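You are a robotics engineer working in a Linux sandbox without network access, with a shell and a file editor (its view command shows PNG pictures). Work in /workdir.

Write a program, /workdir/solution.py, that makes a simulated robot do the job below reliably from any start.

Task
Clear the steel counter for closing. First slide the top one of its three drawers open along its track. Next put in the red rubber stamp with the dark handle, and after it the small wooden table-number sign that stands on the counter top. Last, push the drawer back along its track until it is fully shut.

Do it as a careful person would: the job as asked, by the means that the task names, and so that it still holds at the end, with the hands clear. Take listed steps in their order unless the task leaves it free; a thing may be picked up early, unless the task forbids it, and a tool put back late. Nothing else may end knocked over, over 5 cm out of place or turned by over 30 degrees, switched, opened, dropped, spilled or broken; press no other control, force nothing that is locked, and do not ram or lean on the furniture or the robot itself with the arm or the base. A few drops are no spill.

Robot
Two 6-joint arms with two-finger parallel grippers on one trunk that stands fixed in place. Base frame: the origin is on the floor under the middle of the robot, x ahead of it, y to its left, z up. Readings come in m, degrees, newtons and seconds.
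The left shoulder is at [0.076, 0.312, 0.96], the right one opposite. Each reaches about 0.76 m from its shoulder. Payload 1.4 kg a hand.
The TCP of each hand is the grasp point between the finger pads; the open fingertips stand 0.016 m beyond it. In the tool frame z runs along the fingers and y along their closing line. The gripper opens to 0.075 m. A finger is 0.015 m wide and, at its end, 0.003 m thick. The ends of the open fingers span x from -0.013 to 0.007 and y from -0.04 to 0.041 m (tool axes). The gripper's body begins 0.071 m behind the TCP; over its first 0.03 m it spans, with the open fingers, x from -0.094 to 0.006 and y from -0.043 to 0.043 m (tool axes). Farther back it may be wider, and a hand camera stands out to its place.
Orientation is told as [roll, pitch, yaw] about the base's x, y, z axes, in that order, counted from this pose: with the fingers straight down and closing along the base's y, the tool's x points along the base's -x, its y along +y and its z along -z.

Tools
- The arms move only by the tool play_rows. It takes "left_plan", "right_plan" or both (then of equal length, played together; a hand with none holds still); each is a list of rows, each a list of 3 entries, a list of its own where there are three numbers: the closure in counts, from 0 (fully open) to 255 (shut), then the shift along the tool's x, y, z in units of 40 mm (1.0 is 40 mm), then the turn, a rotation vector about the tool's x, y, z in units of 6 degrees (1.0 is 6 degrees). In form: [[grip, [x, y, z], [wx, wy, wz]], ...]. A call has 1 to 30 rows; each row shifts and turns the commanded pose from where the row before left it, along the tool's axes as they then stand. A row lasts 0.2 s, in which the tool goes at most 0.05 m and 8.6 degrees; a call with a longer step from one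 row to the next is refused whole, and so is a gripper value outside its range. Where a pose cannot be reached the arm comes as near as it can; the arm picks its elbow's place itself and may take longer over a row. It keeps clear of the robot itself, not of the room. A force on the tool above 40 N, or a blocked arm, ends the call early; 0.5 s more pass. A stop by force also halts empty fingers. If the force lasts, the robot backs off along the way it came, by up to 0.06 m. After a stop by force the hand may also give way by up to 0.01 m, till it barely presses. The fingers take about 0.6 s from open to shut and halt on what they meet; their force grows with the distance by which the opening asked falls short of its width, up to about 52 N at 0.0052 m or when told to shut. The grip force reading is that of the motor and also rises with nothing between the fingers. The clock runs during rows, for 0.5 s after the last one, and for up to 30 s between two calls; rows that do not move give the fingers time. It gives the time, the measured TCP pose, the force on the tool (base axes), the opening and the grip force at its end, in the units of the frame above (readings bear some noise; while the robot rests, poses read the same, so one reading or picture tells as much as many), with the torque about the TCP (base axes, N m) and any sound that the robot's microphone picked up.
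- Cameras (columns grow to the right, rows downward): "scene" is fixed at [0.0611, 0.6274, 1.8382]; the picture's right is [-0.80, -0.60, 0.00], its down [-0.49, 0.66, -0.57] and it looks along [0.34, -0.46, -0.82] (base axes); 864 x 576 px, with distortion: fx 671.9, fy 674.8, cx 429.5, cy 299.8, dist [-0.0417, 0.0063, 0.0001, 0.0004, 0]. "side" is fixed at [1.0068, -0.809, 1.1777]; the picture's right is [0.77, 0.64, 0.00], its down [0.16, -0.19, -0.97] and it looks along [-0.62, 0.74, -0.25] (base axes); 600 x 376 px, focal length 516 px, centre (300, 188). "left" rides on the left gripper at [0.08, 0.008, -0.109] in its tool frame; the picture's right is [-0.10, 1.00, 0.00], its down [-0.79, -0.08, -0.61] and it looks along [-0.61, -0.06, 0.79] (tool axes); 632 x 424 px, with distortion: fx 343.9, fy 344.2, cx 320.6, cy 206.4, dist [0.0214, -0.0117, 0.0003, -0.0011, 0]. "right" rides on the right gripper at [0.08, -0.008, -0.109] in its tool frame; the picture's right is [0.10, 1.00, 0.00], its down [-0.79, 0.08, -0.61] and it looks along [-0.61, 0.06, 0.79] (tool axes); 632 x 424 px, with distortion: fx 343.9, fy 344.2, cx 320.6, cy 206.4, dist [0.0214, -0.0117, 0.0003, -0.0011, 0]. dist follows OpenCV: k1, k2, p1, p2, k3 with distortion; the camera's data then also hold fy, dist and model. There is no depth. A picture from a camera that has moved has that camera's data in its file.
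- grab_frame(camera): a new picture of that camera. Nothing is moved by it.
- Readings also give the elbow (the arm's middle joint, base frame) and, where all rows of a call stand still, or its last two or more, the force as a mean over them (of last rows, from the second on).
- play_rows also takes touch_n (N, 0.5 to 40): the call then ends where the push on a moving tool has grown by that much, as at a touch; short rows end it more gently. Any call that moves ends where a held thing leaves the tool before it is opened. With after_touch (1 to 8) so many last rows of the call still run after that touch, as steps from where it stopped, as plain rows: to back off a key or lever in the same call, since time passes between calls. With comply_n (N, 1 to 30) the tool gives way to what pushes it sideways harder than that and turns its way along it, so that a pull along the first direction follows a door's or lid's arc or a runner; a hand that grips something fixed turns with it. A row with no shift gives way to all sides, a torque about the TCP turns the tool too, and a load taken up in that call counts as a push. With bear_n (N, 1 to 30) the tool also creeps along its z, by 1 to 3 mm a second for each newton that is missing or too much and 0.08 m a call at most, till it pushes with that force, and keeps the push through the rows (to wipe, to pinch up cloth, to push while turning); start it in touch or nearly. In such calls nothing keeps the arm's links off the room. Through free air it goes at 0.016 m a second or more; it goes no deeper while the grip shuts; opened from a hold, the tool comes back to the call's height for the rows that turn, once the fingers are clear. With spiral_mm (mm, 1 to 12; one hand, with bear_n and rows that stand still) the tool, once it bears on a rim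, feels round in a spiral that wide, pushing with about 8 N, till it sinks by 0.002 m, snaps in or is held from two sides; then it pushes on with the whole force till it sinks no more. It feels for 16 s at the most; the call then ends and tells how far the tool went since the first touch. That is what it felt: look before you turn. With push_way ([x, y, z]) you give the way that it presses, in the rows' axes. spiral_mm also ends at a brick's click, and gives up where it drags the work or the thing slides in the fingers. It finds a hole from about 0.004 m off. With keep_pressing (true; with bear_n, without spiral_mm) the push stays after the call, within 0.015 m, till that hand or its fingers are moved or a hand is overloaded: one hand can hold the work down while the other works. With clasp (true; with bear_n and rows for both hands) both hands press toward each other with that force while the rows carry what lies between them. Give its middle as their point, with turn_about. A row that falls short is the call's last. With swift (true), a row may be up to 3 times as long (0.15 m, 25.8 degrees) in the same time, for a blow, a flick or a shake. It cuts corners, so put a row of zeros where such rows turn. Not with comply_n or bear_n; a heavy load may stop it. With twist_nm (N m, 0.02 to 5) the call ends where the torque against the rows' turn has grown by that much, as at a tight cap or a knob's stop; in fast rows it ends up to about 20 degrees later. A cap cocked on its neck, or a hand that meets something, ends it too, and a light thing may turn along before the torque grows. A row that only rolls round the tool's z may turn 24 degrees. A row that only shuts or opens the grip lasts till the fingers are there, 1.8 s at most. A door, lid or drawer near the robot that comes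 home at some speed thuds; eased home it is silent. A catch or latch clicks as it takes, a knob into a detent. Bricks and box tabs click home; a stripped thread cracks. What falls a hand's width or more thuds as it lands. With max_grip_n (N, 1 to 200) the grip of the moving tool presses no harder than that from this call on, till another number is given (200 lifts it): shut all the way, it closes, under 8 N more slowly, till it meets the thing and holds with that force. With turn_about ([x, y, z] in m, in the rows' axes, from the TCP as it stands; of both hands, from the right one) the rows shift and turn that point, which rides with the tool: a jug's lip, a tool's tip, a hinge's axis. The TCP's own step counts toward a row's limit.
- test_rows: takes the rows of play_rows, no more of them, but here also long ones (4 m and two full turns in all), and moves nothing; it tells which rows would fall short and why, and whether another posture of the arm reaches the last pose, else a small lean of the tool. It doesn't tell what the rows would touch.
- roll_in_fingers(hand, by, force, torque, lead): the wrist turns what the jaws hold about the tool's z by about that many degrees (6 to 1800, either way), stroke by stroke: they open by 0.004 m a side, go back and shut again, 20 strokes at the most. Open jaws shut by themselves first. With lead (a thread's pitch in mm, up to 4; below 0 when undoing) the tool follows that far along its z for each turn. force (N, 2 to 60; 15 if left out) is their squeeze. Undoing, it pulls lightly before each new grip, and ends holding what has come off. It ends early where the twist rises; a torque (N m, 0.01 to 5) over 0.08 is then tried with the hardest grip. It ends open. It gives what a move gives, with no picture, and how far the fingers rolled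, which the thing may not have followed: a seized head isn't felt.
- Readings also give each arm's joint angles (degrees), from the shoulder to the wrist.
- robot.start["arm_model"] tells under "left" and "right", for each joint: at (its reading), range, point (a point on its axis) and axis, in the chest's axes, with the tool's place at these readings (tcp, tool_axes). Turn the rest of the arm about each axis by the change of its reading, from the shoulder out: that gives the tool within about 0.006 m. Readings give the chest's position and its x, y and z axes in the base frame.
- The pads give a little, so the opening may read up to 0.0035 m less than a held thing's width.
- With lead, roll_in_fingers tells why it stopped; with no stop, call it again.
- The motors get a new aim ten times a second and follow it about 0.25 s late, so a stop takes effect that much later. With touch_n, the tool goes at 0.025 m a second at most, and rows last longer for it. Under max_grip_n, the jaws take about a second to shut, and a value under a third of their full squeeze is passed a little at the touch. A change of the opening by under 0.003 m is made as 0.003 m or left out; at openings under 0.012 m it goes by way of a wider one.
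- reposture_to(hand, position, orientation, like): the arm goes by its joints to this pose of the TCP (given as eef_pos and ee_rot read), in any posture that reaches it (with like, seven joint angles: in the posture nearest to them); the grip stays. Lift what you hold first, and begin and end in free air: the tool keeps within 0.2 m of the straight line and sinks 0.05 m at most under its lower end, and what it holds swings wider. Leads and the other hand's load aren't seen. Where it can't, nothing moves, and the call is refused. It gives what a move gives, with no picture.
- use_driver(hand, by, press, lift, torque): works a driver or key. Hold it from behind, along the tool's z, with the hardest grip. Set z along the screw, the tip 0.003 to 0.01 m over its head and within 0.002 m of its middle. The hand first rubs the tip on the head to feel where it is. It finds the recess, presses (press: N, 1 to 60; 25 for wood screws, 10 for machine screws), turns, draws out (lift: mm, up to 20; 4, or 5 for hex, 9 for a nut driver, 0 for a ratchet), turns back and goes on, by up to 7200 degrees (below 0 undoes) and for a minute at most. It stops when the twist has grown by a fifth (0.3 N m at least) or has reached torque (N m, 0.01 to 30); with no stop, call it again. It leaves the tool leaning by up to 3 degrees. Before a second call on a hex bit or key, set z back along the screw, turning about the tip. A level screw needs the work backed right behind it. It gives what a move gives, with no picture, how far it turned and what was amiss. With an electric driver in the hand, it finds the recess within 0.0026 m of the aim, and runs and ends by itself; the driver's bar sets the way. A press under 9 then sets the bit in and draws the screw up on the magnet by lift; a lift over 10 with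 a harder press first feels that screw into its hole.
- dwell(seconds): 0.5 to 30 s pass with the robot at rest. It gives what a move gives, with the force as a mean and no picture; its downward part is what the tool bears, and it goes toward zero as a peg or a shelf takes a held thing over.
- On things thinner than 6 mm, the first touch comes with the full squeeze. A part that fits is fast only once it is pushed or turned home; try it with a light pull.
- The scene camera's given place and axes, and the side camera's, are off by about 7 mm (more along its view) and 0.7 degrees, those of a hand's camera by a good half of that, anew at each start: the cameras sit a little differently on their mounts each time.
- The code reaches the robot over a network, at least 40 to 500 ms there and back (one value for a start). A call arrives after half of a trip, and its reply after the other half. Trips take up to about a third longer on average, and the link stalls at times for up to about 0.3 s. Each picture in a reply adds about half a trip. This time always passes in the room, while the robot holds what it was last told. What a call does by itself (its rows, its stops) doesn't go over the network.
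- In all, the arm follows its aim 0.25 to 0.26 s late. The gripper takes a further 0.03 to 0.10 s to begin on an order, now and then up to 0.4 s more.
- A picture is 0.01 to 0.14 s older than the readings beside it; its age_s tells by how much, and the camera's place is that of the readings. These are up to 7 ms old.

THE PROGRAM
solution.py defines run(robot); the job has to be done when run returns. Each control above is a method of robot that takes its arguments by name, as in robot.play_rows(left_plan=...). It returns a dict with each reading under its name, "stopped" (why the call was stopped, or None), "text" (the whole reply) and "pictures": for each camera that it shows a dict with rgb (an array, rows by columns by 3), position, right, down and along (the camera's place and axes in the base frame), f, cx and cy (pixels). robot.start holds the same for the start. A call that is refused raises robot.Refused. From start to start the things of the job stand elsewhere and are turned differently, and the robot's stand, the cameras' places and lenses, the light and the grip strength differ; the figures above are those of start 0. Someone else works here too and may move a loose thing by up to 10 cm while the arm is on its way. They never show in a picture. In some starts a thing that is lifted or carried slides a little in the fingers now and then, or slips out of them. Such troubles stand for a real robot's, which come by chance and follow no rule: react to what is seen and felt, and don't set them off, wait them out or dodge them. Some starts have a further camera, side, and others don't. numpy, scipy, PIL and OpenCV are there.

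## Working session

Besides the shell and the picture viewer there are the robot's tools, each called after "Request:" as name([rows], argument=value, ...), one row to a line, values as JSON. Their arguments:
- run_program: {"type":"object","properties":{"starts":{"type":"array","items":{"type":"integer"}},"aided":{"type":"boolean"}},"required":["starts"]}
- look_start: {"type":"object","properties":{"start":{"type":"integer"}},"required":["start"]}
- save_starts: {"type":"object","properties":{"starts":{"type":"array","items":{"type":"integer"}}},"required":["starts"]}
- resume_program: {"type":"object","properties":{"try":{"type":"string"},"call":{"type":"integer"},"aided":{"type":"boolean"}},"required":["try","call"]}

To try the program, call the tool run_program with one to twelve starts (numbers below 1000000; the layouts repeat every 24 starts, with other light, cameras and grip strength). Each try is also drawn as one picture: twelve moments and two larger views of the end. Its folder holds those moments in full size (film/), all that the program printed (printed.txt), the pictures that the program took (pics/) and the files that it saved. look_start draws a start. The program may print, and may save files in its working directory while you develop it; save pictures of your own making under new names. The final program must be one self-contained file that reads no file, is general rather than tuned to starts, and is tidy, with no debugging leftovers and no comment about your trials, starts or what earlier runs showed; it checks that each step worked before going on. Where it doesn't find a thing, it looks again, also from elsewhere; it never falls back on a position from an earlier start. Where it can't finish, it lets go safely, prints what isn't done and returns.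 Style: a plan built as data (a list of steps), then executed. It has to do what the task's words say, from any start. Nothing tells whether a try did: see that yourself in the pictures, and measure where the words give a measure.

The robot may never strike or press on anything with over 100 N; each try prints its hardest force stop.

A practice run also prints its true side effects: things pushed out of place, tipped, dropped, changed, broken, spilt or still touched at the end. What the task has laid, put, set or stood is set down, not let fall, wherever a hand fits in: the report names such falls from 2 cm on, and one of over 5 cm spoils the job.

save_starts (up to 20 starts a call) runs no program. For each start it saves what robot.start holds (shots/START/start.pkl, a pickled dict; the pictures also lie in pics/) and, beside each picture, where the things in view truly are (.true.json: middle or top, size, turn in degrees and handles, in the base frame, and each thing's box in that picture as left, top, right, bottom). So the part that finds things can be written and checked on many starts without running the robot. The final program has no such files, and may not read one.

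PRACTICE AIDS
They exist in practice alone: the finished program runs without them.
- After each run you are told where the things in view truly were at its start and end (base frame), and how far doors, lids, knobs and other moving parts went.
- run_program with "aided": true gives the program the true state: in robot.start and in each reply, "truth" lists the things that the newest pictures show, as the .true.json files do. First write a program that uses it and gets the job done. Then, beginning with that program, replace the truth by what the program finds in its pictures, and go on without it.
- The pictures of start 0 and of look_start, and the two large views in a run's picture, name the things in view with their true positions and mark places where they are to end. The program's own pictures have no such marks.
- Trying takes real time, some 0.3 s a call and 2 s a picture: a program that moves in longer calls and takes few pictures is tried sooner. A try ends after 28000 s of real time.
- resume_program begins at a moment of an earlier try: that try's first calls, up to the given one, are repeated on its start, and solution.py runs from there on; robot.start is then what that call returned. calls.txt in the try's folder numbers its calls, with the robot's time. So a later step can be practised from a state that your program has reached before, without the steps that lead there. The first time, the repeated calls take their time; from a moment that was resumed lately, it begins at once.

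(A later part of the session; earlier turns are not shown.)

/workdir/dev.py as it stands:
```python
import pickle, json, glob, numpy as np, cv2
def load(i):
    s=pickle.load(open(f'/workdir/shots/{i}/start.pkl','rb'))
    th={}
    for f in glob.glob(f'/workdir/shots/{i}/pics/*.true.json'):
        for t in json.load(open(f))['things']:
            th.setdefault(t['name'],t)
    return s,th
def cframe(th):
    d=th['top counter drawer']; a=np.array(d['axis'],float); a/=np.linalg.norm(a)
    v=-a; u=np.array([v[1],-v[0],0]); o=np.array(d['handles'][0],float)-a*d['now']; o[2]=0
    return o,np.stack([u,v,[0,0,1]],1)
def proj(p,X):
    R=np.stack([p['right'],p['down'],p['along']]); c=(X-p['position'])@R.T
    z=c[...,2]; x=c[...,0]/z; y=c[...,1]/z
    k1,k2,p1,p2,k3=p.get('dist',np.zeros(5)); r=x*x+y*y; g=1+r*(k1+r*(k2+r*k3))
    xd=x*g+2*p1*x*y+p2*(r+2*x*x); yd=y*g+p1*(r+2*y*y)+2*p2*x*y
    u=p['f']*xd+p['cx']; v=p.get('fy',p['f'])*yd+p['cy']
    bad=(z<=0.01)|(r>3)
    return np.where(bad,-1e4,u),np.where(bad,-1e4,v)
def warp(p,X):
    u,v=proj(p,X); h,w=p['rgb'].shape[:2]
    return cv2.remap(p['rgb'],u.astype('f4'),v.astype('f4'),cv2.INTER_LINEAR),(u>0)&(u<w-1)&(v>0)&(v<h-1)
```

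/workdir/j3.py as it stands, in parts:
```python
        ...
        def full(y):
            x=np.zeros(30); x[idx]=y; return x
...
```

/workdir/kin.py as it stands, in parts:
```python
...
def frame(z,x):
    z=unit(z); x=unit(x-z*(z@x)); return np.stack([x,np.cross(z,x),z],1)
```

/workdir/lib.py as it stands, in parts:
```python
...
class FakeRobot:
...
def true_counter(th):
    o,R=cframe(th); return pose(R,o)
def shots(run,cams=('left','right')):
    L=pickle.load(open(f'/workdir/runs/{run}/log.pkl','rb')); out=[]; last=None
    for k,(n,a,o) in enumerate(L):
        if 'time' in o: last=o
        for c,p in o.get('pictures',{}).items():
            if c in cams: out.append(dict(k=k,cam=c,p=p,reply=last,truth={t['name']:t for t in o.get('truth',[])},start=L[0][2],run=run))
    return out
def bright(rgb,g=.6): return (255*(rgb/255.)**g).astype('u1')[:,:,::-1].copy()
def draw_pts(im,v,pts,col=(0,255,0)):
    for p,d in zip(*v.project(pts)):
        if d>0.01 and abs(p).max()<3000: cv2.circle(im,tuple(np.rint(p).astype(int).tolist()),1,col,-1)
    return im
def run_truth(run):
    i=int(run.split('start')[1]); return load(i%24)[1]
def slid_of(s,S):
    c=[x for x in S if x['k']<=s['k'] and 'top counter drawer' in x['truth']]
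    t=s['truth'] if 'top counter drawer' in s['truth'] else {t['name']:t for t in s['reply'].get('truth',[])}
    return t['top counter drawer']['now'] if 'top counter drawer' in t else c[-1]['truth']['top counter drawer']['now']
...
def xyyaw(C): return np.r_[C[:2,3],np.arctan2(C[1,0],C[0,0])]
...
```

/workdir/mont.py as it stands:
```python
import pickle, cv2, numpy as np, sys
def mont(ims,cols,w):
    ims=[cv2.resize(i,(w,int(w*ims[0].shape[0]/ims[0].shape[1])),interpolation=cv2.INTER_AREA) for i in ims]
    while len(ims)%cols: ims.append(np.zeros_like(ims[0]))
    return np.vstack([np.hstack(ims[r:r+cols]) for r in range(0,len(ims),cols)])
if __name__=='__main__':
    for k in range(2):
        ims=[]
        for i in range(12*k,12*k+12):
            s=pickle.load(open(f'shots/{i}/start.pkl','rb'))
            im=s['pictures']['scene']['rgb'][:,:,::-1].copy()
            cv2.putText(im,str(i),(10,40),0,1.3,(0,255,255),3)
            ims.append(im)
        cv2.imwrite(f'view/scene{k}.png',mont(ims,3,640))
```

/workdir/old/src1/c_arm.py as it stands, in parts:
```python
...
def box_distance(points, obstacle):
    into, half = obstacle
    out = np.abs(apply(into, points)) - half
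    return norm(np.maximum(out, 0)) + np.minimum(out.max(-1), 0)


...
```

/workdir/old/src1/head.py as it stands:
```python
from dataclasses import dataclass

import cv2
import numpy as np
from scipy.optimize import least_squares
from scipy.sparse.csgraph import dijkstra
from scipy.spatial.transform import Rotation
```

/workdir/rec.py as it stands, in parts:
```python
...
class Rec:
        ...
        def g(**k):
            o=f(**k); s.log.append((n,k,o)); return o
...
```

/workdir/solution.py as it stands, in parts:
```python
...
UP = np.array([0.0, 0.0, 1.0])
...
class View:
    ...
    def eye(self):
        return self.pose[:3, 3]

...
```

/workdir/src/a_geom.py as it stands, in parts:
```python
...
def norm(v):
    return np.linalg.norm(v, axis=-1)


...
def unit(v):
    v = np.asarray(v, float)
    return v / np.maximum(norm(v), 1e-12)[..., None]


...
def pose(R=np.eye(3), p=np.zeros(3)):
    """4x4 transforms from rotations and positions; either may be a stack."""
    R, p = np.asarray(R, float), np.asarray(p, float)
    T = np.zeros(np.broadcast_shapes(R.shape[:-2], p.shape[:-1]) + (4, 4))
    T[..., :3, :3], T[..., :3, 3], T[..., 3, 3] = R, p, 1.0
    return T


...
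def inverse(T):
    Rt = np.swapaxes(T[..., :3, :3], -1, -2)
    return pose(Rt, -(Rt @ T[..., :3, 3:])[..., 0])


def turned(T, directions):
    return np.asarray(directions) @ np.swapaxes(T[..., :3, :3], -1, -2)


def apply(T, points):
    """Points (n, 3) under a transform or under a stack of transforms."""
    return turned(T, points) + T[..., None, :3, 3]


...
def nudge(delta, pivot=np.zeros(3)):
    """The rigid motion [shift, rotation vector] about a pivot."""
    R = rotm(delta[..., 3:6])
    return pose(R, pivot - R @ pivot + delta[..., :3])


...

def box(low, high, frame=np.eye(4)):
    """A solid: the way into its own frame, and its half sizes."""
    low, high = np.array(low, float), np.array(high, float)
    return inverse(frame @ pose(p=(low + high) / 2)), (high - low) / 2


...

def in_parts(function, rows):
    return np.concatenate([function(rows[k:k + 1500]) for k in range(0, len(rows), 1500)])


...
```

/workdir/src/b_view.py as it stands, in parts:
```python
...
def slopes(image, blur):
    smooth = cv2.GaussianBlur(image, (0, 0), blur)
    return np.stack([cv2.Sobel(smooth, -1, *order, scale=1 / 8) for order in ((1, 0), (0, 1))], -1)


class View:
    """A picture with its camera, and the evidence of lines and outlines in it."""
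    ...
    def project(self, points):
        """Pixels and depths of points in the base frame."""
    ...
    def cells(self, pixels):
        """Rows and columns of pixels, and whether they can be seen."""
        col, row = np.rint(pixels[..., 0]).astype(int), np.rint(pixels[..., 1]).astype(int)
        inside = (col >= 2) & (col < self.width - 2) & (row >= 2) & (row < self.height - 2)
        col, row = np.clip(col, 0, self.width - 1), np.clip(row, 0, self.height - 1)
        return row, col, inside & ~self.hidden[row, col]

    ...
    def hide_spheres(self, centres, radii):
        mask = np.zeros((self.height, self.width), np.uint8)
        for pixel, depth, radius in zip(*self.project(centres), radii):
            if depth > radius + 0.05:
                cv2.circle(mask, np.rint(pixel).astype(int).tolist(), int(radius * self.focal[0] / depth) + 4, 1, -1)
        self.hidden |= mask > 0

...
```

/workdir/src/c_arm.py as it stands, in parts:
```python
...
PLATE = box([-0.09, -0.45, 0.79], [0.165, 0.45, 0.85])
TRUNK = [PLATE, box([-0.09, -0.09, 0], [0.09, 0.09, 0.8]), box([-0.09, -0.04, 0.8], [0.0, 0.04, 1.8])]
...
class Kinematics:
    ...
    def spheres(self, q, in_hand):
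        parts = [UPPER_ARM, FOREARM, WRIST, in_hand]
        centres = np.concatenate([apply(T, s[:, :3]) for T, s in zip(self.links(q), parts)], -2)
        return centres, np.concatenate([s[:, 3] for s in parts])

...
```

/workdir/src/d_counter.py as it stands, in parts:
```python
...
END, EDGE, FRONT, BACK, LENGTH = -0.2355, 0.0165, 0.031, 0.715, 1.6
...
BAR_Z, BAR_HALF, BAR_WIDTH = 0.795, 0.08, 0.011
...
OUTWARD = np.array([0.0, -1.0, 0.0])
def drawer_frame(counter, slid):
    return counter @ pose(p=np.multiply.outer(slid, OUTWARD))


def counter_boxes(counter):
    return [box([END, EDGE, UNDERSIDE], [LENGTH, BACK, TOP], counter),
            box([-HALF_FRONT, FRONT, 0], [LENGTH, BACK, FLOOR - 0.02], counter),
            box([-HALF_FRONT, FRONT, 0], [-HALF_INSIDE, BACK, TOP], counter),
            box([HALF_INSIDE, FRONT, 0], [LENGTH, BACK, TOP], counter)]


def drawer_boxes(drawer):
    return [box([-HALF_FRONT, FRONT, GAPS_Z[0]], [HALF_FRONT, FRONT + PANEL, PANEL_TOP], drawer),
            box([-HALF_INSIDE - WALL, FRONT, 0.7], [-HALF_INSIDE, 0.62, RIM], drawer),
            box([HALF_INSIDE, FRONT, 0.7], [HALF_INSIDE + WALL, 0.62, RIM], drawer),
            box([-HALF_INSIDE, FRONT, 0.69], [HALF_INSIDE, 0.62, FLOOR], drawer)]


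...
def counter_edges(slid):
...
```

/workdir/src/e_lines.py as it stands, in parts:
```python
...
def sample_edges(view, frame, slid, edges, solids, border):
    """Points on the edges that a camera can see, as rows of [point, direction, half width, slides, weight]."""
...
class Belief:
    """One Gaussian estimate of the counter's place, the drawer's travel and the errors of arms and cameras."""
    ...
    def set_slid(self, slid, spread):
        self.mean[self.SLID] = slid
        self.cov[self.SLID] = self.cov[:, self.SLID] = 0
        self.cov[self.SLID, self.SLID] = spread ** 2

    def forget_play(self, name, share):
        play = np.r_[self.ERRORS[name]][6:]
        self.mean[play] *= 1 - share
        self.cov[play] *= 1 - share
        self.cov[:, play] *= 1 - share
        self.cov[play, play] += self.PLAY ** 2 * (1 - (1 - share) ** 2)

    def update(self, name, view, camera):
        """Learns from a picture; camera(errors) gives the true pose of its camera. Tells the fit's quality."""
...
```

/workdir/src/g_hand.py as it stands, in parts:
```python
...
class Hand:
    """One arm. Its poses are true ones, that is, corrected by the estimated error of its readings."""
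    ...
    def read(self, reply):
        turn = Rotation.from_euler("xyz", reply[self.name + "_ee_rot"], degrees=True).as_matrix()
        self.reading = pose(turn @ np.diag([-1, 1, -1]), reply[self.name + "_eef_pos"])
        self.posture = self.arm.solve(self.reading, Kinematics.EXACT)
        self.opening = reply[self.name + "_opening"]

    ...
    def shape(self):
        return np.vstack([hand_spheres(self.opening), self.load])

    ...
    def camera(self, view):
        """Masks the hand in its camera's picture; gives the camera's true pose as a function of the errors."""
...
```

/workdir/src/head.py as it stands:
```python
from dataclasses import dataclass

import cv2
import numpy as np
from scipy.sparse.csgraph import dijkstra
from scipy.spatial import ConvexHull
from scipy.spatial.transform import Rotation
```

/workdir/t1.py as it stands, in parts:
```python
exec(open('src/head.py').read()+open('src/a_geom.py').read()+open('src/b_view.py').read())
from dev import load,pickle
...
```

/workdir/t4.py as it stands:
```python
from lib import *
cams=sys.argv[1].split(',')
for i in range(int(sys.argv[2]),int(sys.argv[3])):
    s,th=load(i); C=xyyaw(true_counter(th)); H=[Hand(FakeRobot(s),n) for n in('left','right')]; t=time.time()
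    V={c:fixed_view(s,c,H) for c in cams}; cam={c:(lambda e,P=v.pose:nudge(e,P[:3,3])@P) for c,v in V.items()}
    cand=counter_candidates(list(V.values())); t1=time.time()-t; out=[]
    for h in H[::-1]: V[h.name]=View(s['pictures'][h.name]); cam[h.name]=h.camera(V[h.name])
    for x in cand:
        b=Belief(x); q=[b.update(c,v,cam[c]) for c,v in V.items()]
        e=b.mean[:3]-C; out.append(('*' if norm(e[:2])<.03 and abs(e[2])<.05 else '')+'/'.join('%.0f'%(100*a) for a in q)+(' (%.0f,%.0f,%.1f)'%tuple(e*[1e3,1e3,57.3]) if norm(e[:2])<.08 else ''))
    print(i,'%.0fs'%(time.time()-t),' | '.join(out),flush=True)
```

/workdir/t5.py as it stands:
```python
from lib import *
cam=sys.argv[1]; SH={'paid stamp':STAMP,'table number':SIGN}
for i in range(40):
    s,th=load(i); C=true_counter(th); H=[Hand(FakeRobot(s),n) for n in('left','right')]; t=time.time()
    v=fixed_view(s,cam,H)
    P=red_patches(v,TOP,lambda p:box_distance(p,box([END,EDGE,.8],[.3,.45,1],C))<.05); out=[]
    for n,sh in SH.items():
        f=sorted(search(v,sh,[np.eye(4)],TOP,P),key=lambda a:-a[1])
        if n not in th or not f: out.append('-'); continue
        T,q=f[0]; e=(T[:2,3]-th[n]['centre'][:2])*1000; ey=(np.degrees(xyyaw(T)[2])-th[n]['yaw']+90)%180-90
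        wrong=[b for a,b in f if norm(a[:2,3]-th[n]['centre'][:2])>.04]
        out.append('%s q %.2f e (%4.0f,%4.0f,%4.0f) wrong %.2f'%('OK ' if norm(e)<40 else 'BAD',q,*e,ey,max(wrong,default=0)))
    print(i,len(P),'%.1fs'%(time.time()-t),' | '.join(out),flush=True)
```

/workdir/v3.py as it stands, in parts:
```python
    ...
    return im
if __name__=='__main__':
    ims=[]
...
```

View /workdir/view/a.png

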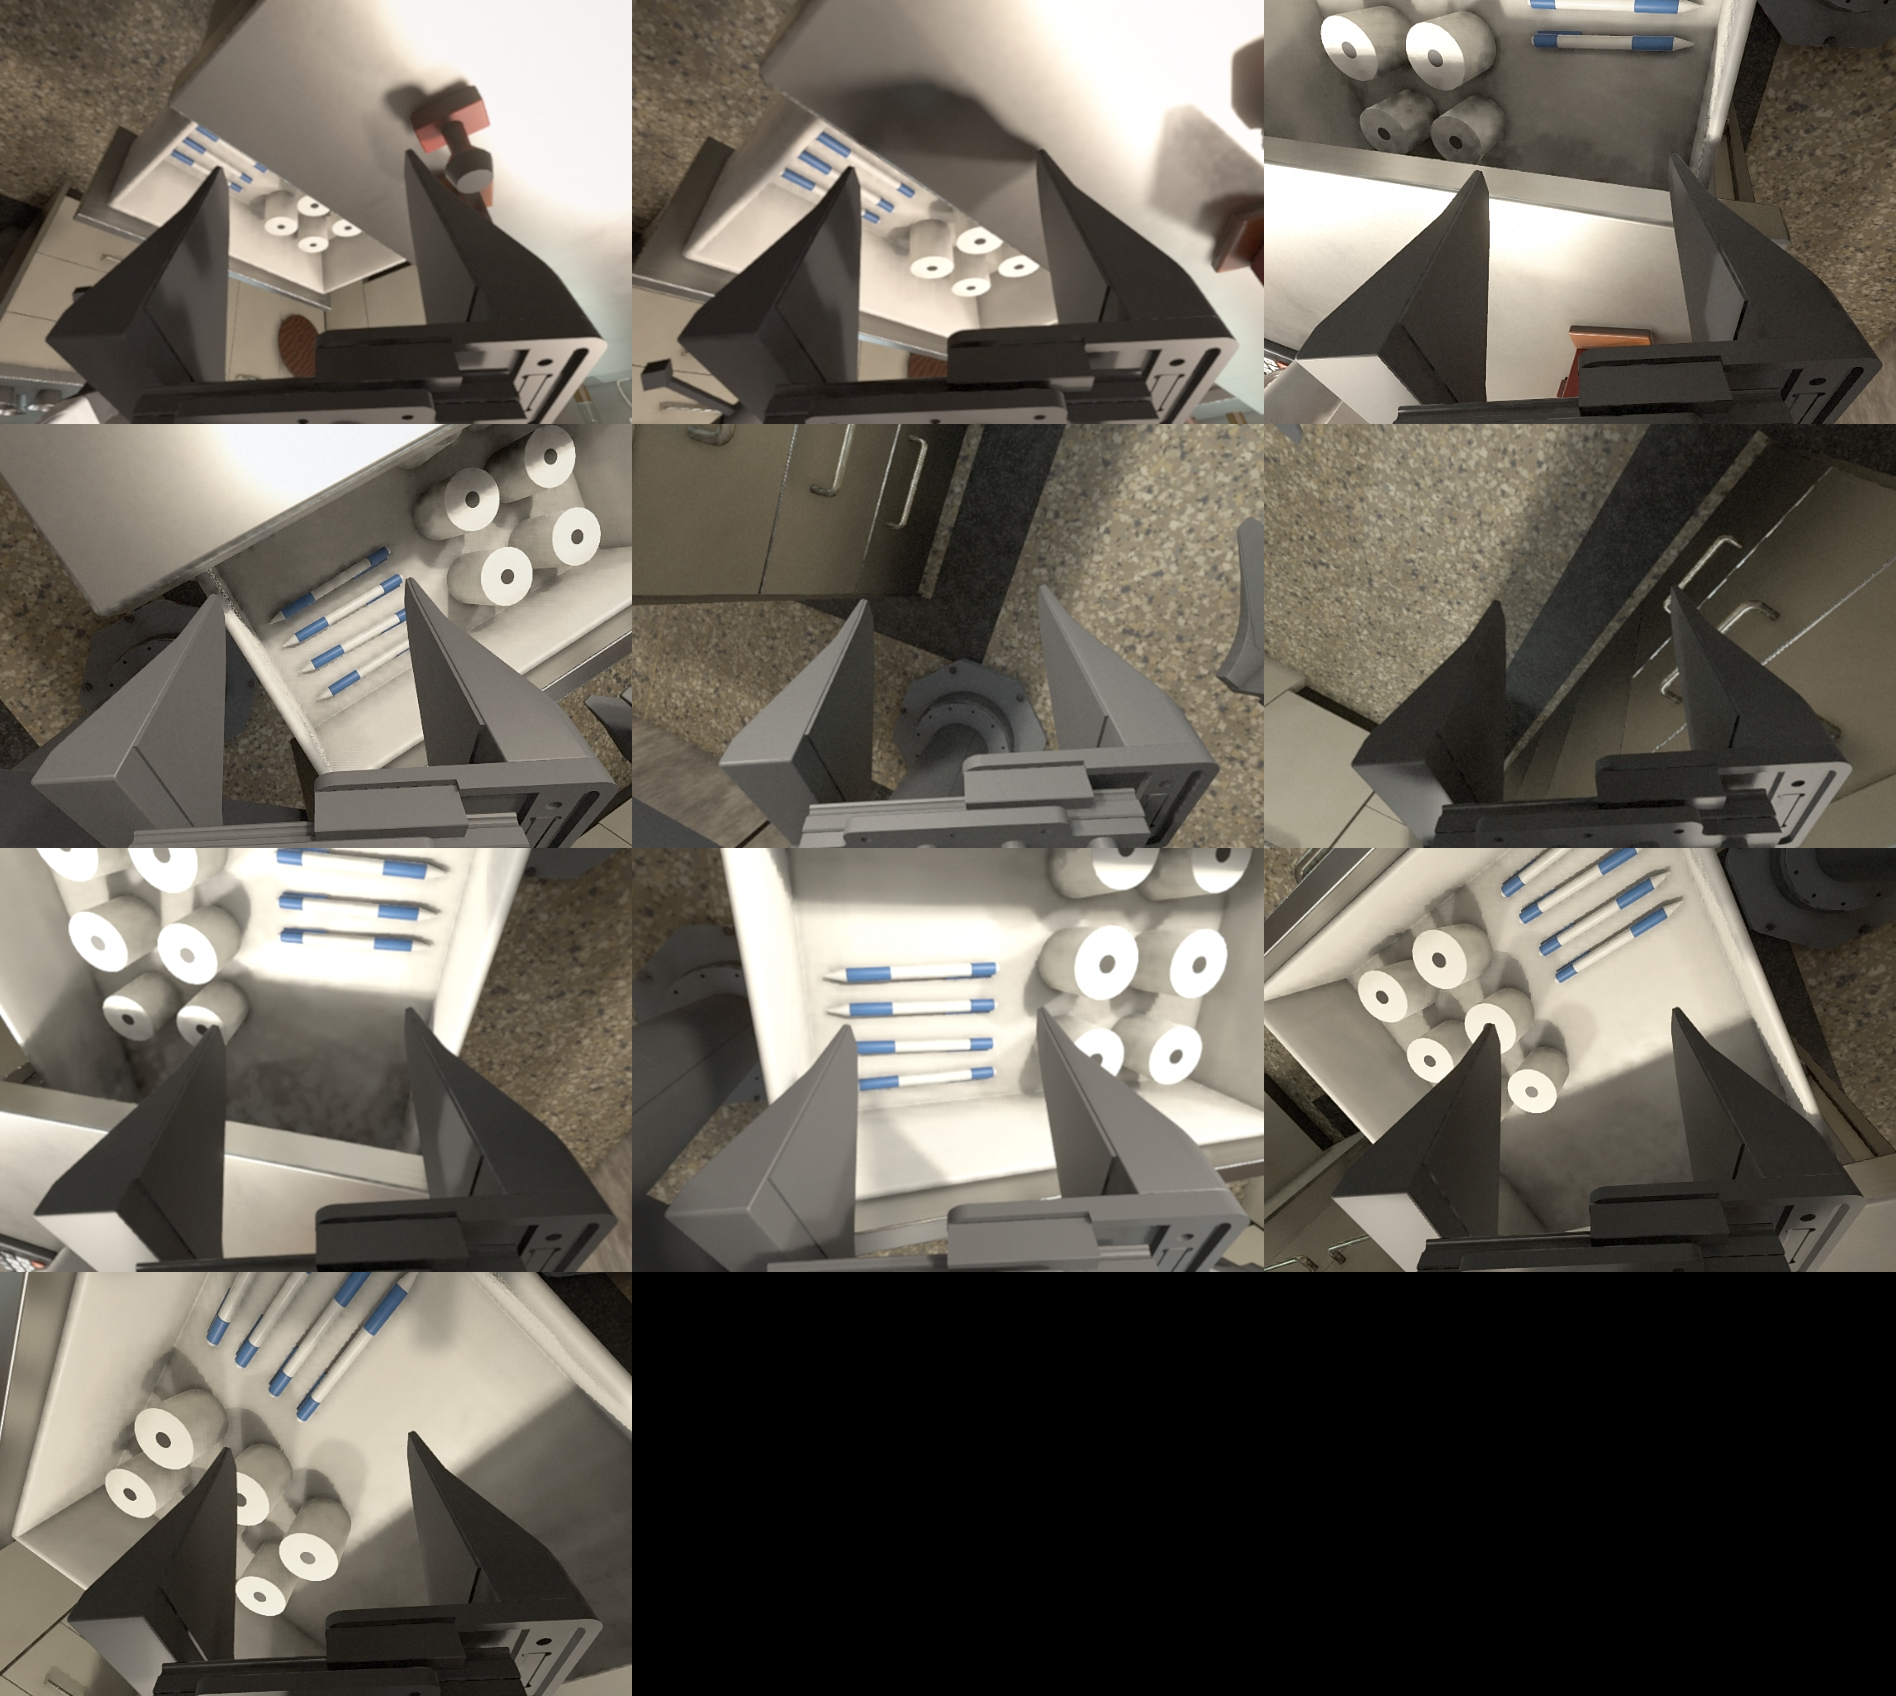

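```bash
cd /workdir && cp -r src old/src2 && python - <<'E'
import re
p='src/a_geom.py'; s=open(p).read()
a=s.index('def box(low'); b=s.index('def in_parts')
s=s[:a]+'''class Box:
    """A solid between two corners in some frame."""

    def __init__(self, low, high, frame=np.eye(4)):
        low, high = np.array(low, float), np.array(high, float)
        self.into, self.half = inverse(frame @ pose(p=(low + high) / 2)), (high - low) / 2

    def distance(self, points):
        x, y, z = np.moveaxis(np.abs(apply(self.into, points)) - self.half, -1, 0)
        outside = np.sqrt(np.maximum(x, 0) ** 2 + np.maximum(y, 0) ** 2 + np.maximum(z, 0) ** 2)
        return outside + np.minimum(np.maximum(np.maximum(x, y), z), 0)

    def entry(self, eyes, points, shrink=0.0):
        """Where rays from eyes (0) through points (1) enter it; infinity where they miss it."""
        start = apply(self.into, np.atleast_2d(eyes))
        ray = apply(self.into, points) - start + 1e-9
        a, b = (shrink - self.half - start) / ray, (self.half - shrink - start) / ray
        enter, leave = np.minimum(a, b).max(-1), np.maximum(a, b).min(-1)
        return np.where((enter < leave) & (enter > 0), enter, np.inf)


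def gap_to(solids, centres, radii=0.0):
    """The least distance of a set of spheres from some solids."""
    return np.min([(solid.distance(centres) - radii).min(-1) for solid in solids], 0)


'''+s[b:]
open(p,'w').write(s)
import glob
for p in glob.glob('src/[b-z]_*.py'):
    s=open(p).read()
    s=re.sub(r'(?<![_a-zA-Z])box\(','Box(',s)
    open(p,'w').write(s)
E
grep -n "box_distance\|entry(" src/*.py t4.py t5.py lib.py
```

```text
src/a_geom.py:113:    def entry(self, eyes, points, shrink=0.0):
src/c_arm.py:104:        gaps = [(box_distance(centres, o) - radii).min(-1) for o in obstacles + TRUNK]
src/d_counter.py:45:    near = box_distance(apply(drawer_frame(counter, slid), [*front, BAR_Z * UP]), PLATE).min(-1) < gap
src/e_lines.py:14:            shown &= entry(eye, out, solid, 0.002) > 1
src/f_things.py:41:            at = entry(eyes[which], self.points[index], solid)
src/h_plan.py:59:        open_view = np.min([box_distance(ray, o).min(-1) for o in obstacles], 0)
t5.py:6:    P=red_patches(v,TOP,lambda p:box_distance(p,box([END,EDGE,.8],[.3,.45,1],C))<.05); out=[]
```

```bash
cd /workdir && python - <<'E'
def sub(p,a,b):
    s=open(p).read(); assert a in s,(p,a); open(p,'w').write(s.replace(a,b))
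sub('src/c_arm.py','gaps = [(box_distance(centres, o) - radii).min(-1) for o in obstacles + TRUNK]','gaps = [gap_to(obstacles + TRUNK, centres, radii)]')
sub('src/d_counter.py','near = box_distance(apply(drawer_frame(counter, slid), [*front, BAR_Z * UP]), PLATE).min(-1) < gap','near = gap_to([PLATE], apply(drawer_frame(counter, slid), [*front, BAR_Z * UP])) < gap')
sub('src/e_lines.py','entry(eye, out, solid, 0.002)','solid.entry(eye, out, 0.002)')
sub('src/f_things.py','entry(eyes[which], self.points[index], solid)','solid.entry(eyes[which], self.points[index])')
sub('src/h_plan.py','np.min([box_distance(ray, o).min(-1) for o in obstacles], 0)','gap_to(obstacles, ray)')
sub('t5.py','box_distance(p,box([END,EDGE,.8],[.3,.45,1],C))','Box([END,EDGE,.8],[.3,.45,1],C).distance(p)')
E
cat > t6.py <<'E'
# replay logged runs through the belief, draw the model on the pictures
from lib import *
def replay(run,cb,cams=('left','right','scene','side')):
    L=pickle.load(open(f'runs/{run}/log.pkl','rb')); st=L[0][2]; th=run_truth(run); C=true_counter(th)
    H={n:Hand(FakeRobot(st),n) for n in('left','right')}
    B=Belief(xyyaw(C)+[.004,-.004,.005]); slid=0
    for k,(n,a,o) in enumerate(L):
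        if 'time' in o:
            for h in H.values(): h.read(o)
        t={t['name']:t for t in o.get('truth',[])}
        if 'top counter drawer' in t and abs(t['top counter drawer']['now']-slid)>.002:
            slid=t['top counter drawer']['now']; B.set_slid(slid+.003,.006)
        for c,p in o.get('pictures',{}).items():
            if c not in cams: continue
            v=View(p); P=v.pose
            if c in H:
                h=H[c]; cam=h.camera(v); B.forget_play(c,min(1,norm(h.posture-h.last_look)/1.5)); h.last_look=h.posture
            else: cam=lambda e:nudge(e,P[:3,3])@P
            v.pose=cam(B.mean[B.ERRORS[c]])
            for n2,h in H.items():
                if n2!=c: v.hide_spheres(*h.arm.spheres(h.posture,h.shape()))
            q=B.update(c,v,cam)
            for n2,h in H.items(): h.arm.error=B.mean[B.ERRORS[n2]][:9]
            cb(k,c,p,v,q,B,H,C,slid,th)
if __name__=='__main__':
    run=sys.argv[1]; ims=[]
    def cb(k,c,p,v,q,B,H,C,slid,th):
        print(k,c,'q %.2f'%q,(B.mean[:3]-xyyaw(C))*[1e3,1e3,57.3],'slid %.1f'%((B.slid-slid)*1e3),np.degrees(B.mean[B.ERRORS[c]][3:6]) if c in H else '')
        if slid>.1 and c in H:
            im=bright(p['rgb'],.7)
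            d=sample_edges(v,B.counter,B.slid,counter_edges(B.slid),counter_boxes(np.eye(4))+drawer_boxes(drawer_frame(np.eye(4),B.slid)),0)
            draw_pts(im,v,apply(B.counter,d[:,:3]+d[:,7:8]*B.slid*OUTWARD)); cv2.putText(im,'%d %.2f'%(k,q),(5,25),0,.8,(0,255,255),2); ims.append(im)
    replay(run,cb)
    cv2.imwrite('view/a.png',mont(ims[-9:],3,632))
E
export OMP_NUM_THREADS=1; time python t6.py 004_start14
```

```text
0 scene q 0.32 [-1.4784 -1.2107  0.1517] slid -0.0 
0 right q 0.32 [-2.8302 -0.2178  0.1737] slid -0.1 [-1.6079  0.47   -0.6737]
0 left q 0.00 [-2.8302 -0.2178  0.1737] slid -0.1 [0. 0. 0.]
0 side q 0.30 [-1.6327 -0.6595  0.0655] slid -0.1 
2 right q 0.33 [-0.7697 -0.417   0.0431] slid -0.0 [-1.9582  0.74   -0.7359]
4 right q 0.32 [-1.1286  0.4181  0.0835] slid -0.1 [-1.872   0.5296 -0.9719]
6 right q 0.33 [-1.171   0.2624  0.0732] slid -0.1 [-1.8905  0.5143 -0.8975]
10 right q 0.28 [-0.9982  0.4961  0.0778] slid -0.1 [-1.9576  0.4992 -0.9474]
15 right q 0.24 [-0.8625  0.5624  0.0755] slid -0.2 [-2.0141  0.4925 -0.9522]
20 right q 0.30 [-0.6674  0.113   0.118 ] slid 0.9 [-1.957   0.725  -1.2484]
21 scene q 0.27 [-0.8052  0.0517  0.155 ] slid 0.2 
23 left q 0.34 [ 0.1839 -0.2764  0.0483] slid 0.2 [-0.7869 -0.2863 -1.3402]
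25 left q 0.33 [-0.0878 -0.0702  0.0752] slid 0.2 [-1.0019 -0.4328 -1.498 ]
27 left q 0.21 [-0.0586 -0.1917  0.0541] slid 0.2 [-0.9635 -0.8063 -1.4171]
29 left q 0.40 [ 0.3261 -0.1849 -0.0013] slid 0.2 [-0.6397 -0.4065 -1.0599]
31 left q 0.23 [ 0.4396 -0.3126 -0.0114] slid 0.2 [-0.6025 -0.2916 -1.0158]
33 left q 0.28 [ 0.5131 -0.2415 -0.0181] slid 0.2 [-0.6153 -0.3032 -1.0374]
35 left q 0.28 [ 0.8303 -0.5097 -0.0472] slid 0.2 [-0.4277 -0.268  -0.8958]
37 left q 0.17 [ 0.8303 -0.5097 -0.0472] slid 0.2 [-0.4277 -0.268  -0.8958]
real	0m12.226s
user	0m11.741s
sys	0m0.388s
```

View /workdir/view/a.png

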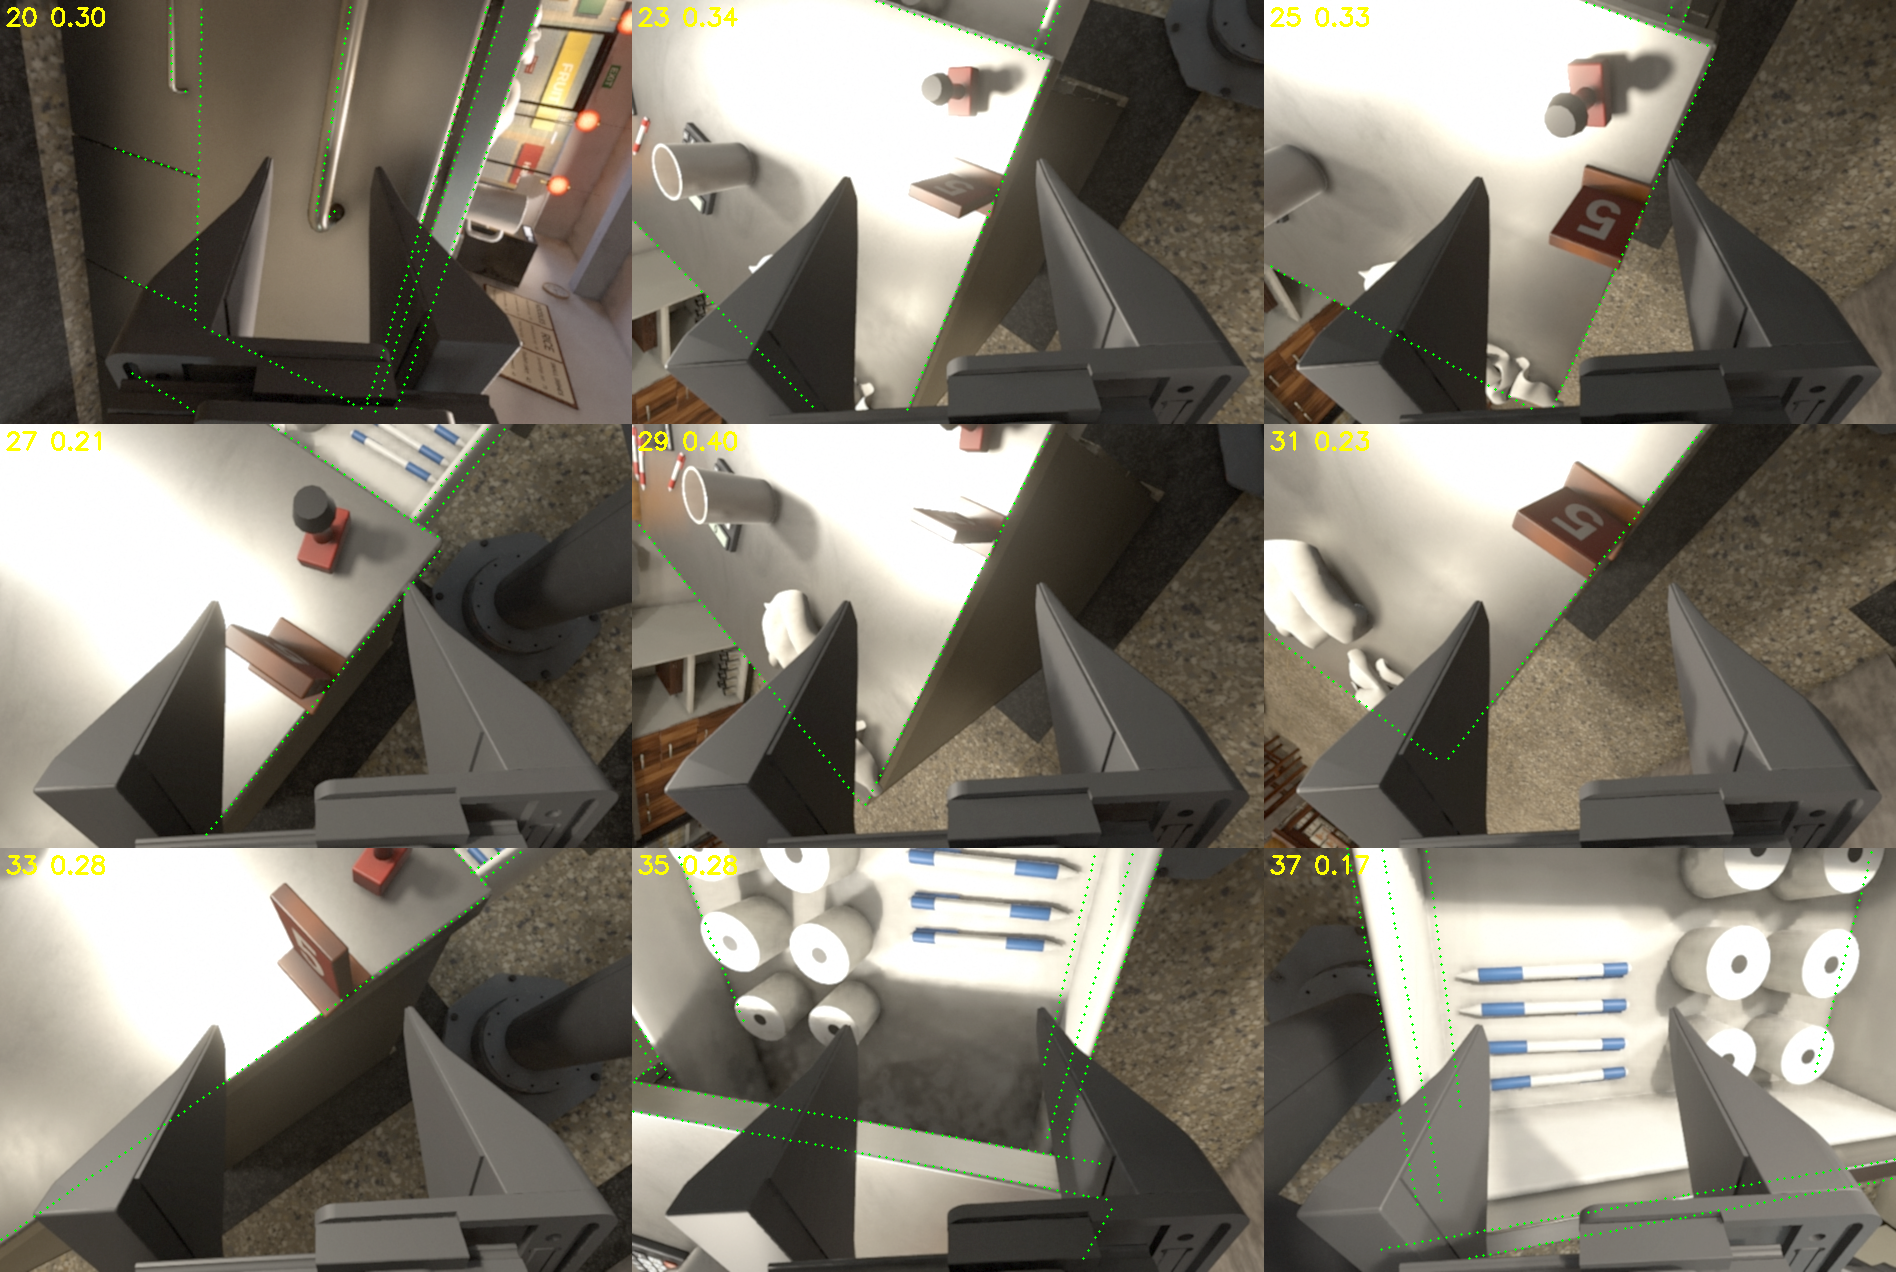

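```bash
cd /workdir && cat > t7.py <<'E'
from t6 import *
import __main__
out=[]
old=counter_edges
import lib
def ce(slid): return [e for e in old(slid) if not (e.slides and e.faces is UP)]
lib.counter_edges=ce
for run in sys.argv[2:]:
    def cb(k,c,p,v,q,B,H,C,slid,th):
        if slid>.1:
            v.line_maps={}; v.slope_maps={}
            out.append(dict(run=run,k=k,c=c,p=p,pose=v.pose,hidden=v.hidden,q=q,drawer=B.drawer,counter=B.counter,slid=B.slid,C=C,th=th,tslid=slid))
    replay(run,cb)
pickle.dump(out,open(sys.argv[1],'wb'))
E
export OMP_NUM_THREADS=1; rm -f fits.pkl; python t7.py va.pkl 003_start1 004_start16 & python t7.py vb.pkl 004_start11 004_start14 004_start3; wait
cat > t8.py <<'E'
from lib import *
V=pickle.load(open('va.pkl','rb'))+pickle.load(open('vb.pkl','rb'))
def mk(s):
    v=View(s['p']); v.pose=s['pose']; v.hidden=s['hidden']; return v
if __name__=='__main__':
    # accumulate line evidence in the cross-section of the side wall and of the panel
    us=np.arange(.17,.24,.0005); zs=np.arange(.70,.87,.0005); vs=np.arange(.015,.085,.0005)
    A=np.zeros((len(zs),len(us))); Bm=np.zeros((len(zs),len(vs))); NA=A+1e-3; NB=Bm+1e-3
    for s in V:
        if s['c'] not in('left','right') or s['q']<.19: continue
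        v=mk(s); D=s['drawer']; g=slopes(v.light,.8); solids=counter_boxes(s['counter'])[:1]
        def acc(P,d):
            P=apply(D,P); px,dep=v.project(P); al=unit(v.project(P+.002*turned(D,d))[0]-px); r,c,seen=v.cells(px)
            seen&=(dep>.03)&(solids[0].entry(v.eye,P)>1)
            G=g[r,c]; e=np.abs(dot(G,al[:,::-1]*[-1,1]))-np.abs(dot(G,al)); return e/(np.abs(e)+.03)*seen,seen
        Z,U=np.meshgrid(zs,us,indexing='ij')
        for sg in(-1,1):
            a=0;n=0
            for y in np.arange(.07,s['slid'],.015):
                e,se=acc(np.c_[sg*U.ravel(),np.full(U.size,y),Z.ravel()],np.array([0,1.,0])); a=a+e; n=n+se
            A+=(a/(n+2)).reshape(A.shape); NA+=(n/(n+2)).reshape(A.shape)
        Z,W=np.meshgrid(zs,vs,indexing='ij'); a=0;n=0
        for x in np.arange(-.18,.181,.02):
            e,se=acc(np.c_[np.full(W.size,x),W.ravel(),Z.ravel()],np.array([1.,0,0])); a=a+e; n=n+se
        Bm+=(a/(n+2)).reshape(Bm.shape); NB+=(n/(n+2)).reshape(Bm.shape)
    ims=[]
    for M,N,xs in((A,NA,us),(Bm,NB,vs)):
        M=M/(N+1); im=cv2.resize(np.uint8(255*np.clip(M/M.max(),0,1))[::-1],None,fx=3,fy=3); im=cv2.cvtColor(im,cv2.COLOR_GRAY2BGR)
        for x in np.arange(np.ceil(xs[0]*100),xs[-1]*100): cv2.putText(im,'|%d'%x,(int((x/100-xs[0])*6000)-2,12),0,.4,(0,255,255))
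        for z in range(71,87): cv2.putText(im,'_%d'%z,(0,int((zs[-1]-z/100)*6000)),0,.4,(0,255,255))
        ims.append(im)
        from scipy.ndimage import maximum_filter
        pk=np.argwhere((M==maximum_filter(M,9))&(M>.45*M.max()))
        print([(round(xs[j],4),round(zs[i],4),round(M[i,j],2)) for i,j in sorted(pk,key=lambda a:-M[tuple(a)])[:10]])
    cv2.imwrite('view/a.png',np.hstack(ims))
E
python t8.py
```

```text
[(np.float64(0.1985), np.float64(0.828), np.float64(0.59)), (np.float64(0.1985), np.float64(0.822), np.float64(0.58)), (np.float64(0.1985), np.float64(0.8245), np.float64(0.58)), (np.float64(0.203), np.float64(0.8415), np.float64(0.34)), (np.float64(0.199), np.float64(0.8415), np.float64(0.33)), (np.float64(0.2095), np.float64(0.859), np.float64(0.33)), (np.float64(0.208), np.float64(0.8655), np.float64(0.32)), (np.float64(0.206), np.float64(0.8505), np.float64(0.32)), (np.float64(0.2055), np.float64(0.823), np.float64(0.32)), (np.float64(0.2115), np.float64(0.864), np.float64(0.3))]
[(np.float64(0.031), np.float64(0.846), np.float64(0.71)), (np.float64(0.018), np.float64(0.8475), np.float64(0.61)), (np.float64(0.0155), np.float64(0.8445), np.float64(0.6)), (np.float64(0.0465), np.float64(0.846), np.float64(0.59)), (np.float64(0.049), np.float64(0.8515), np.float64(0.54)), (np.float64(0.022), np.float64(0.845), np.float64(0.51)), (np.float64(0.081), np.float64(0.8505), np.float64(0.47)), (np.float64(0.0775), np.float64(0.85), np.float64(0.47)), (np.float64(0.059), np.float64(0.8455), np.float64(0.44)), (np.float64(0.0845), np.float64(0.8505), np.float64(0.43))]
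```

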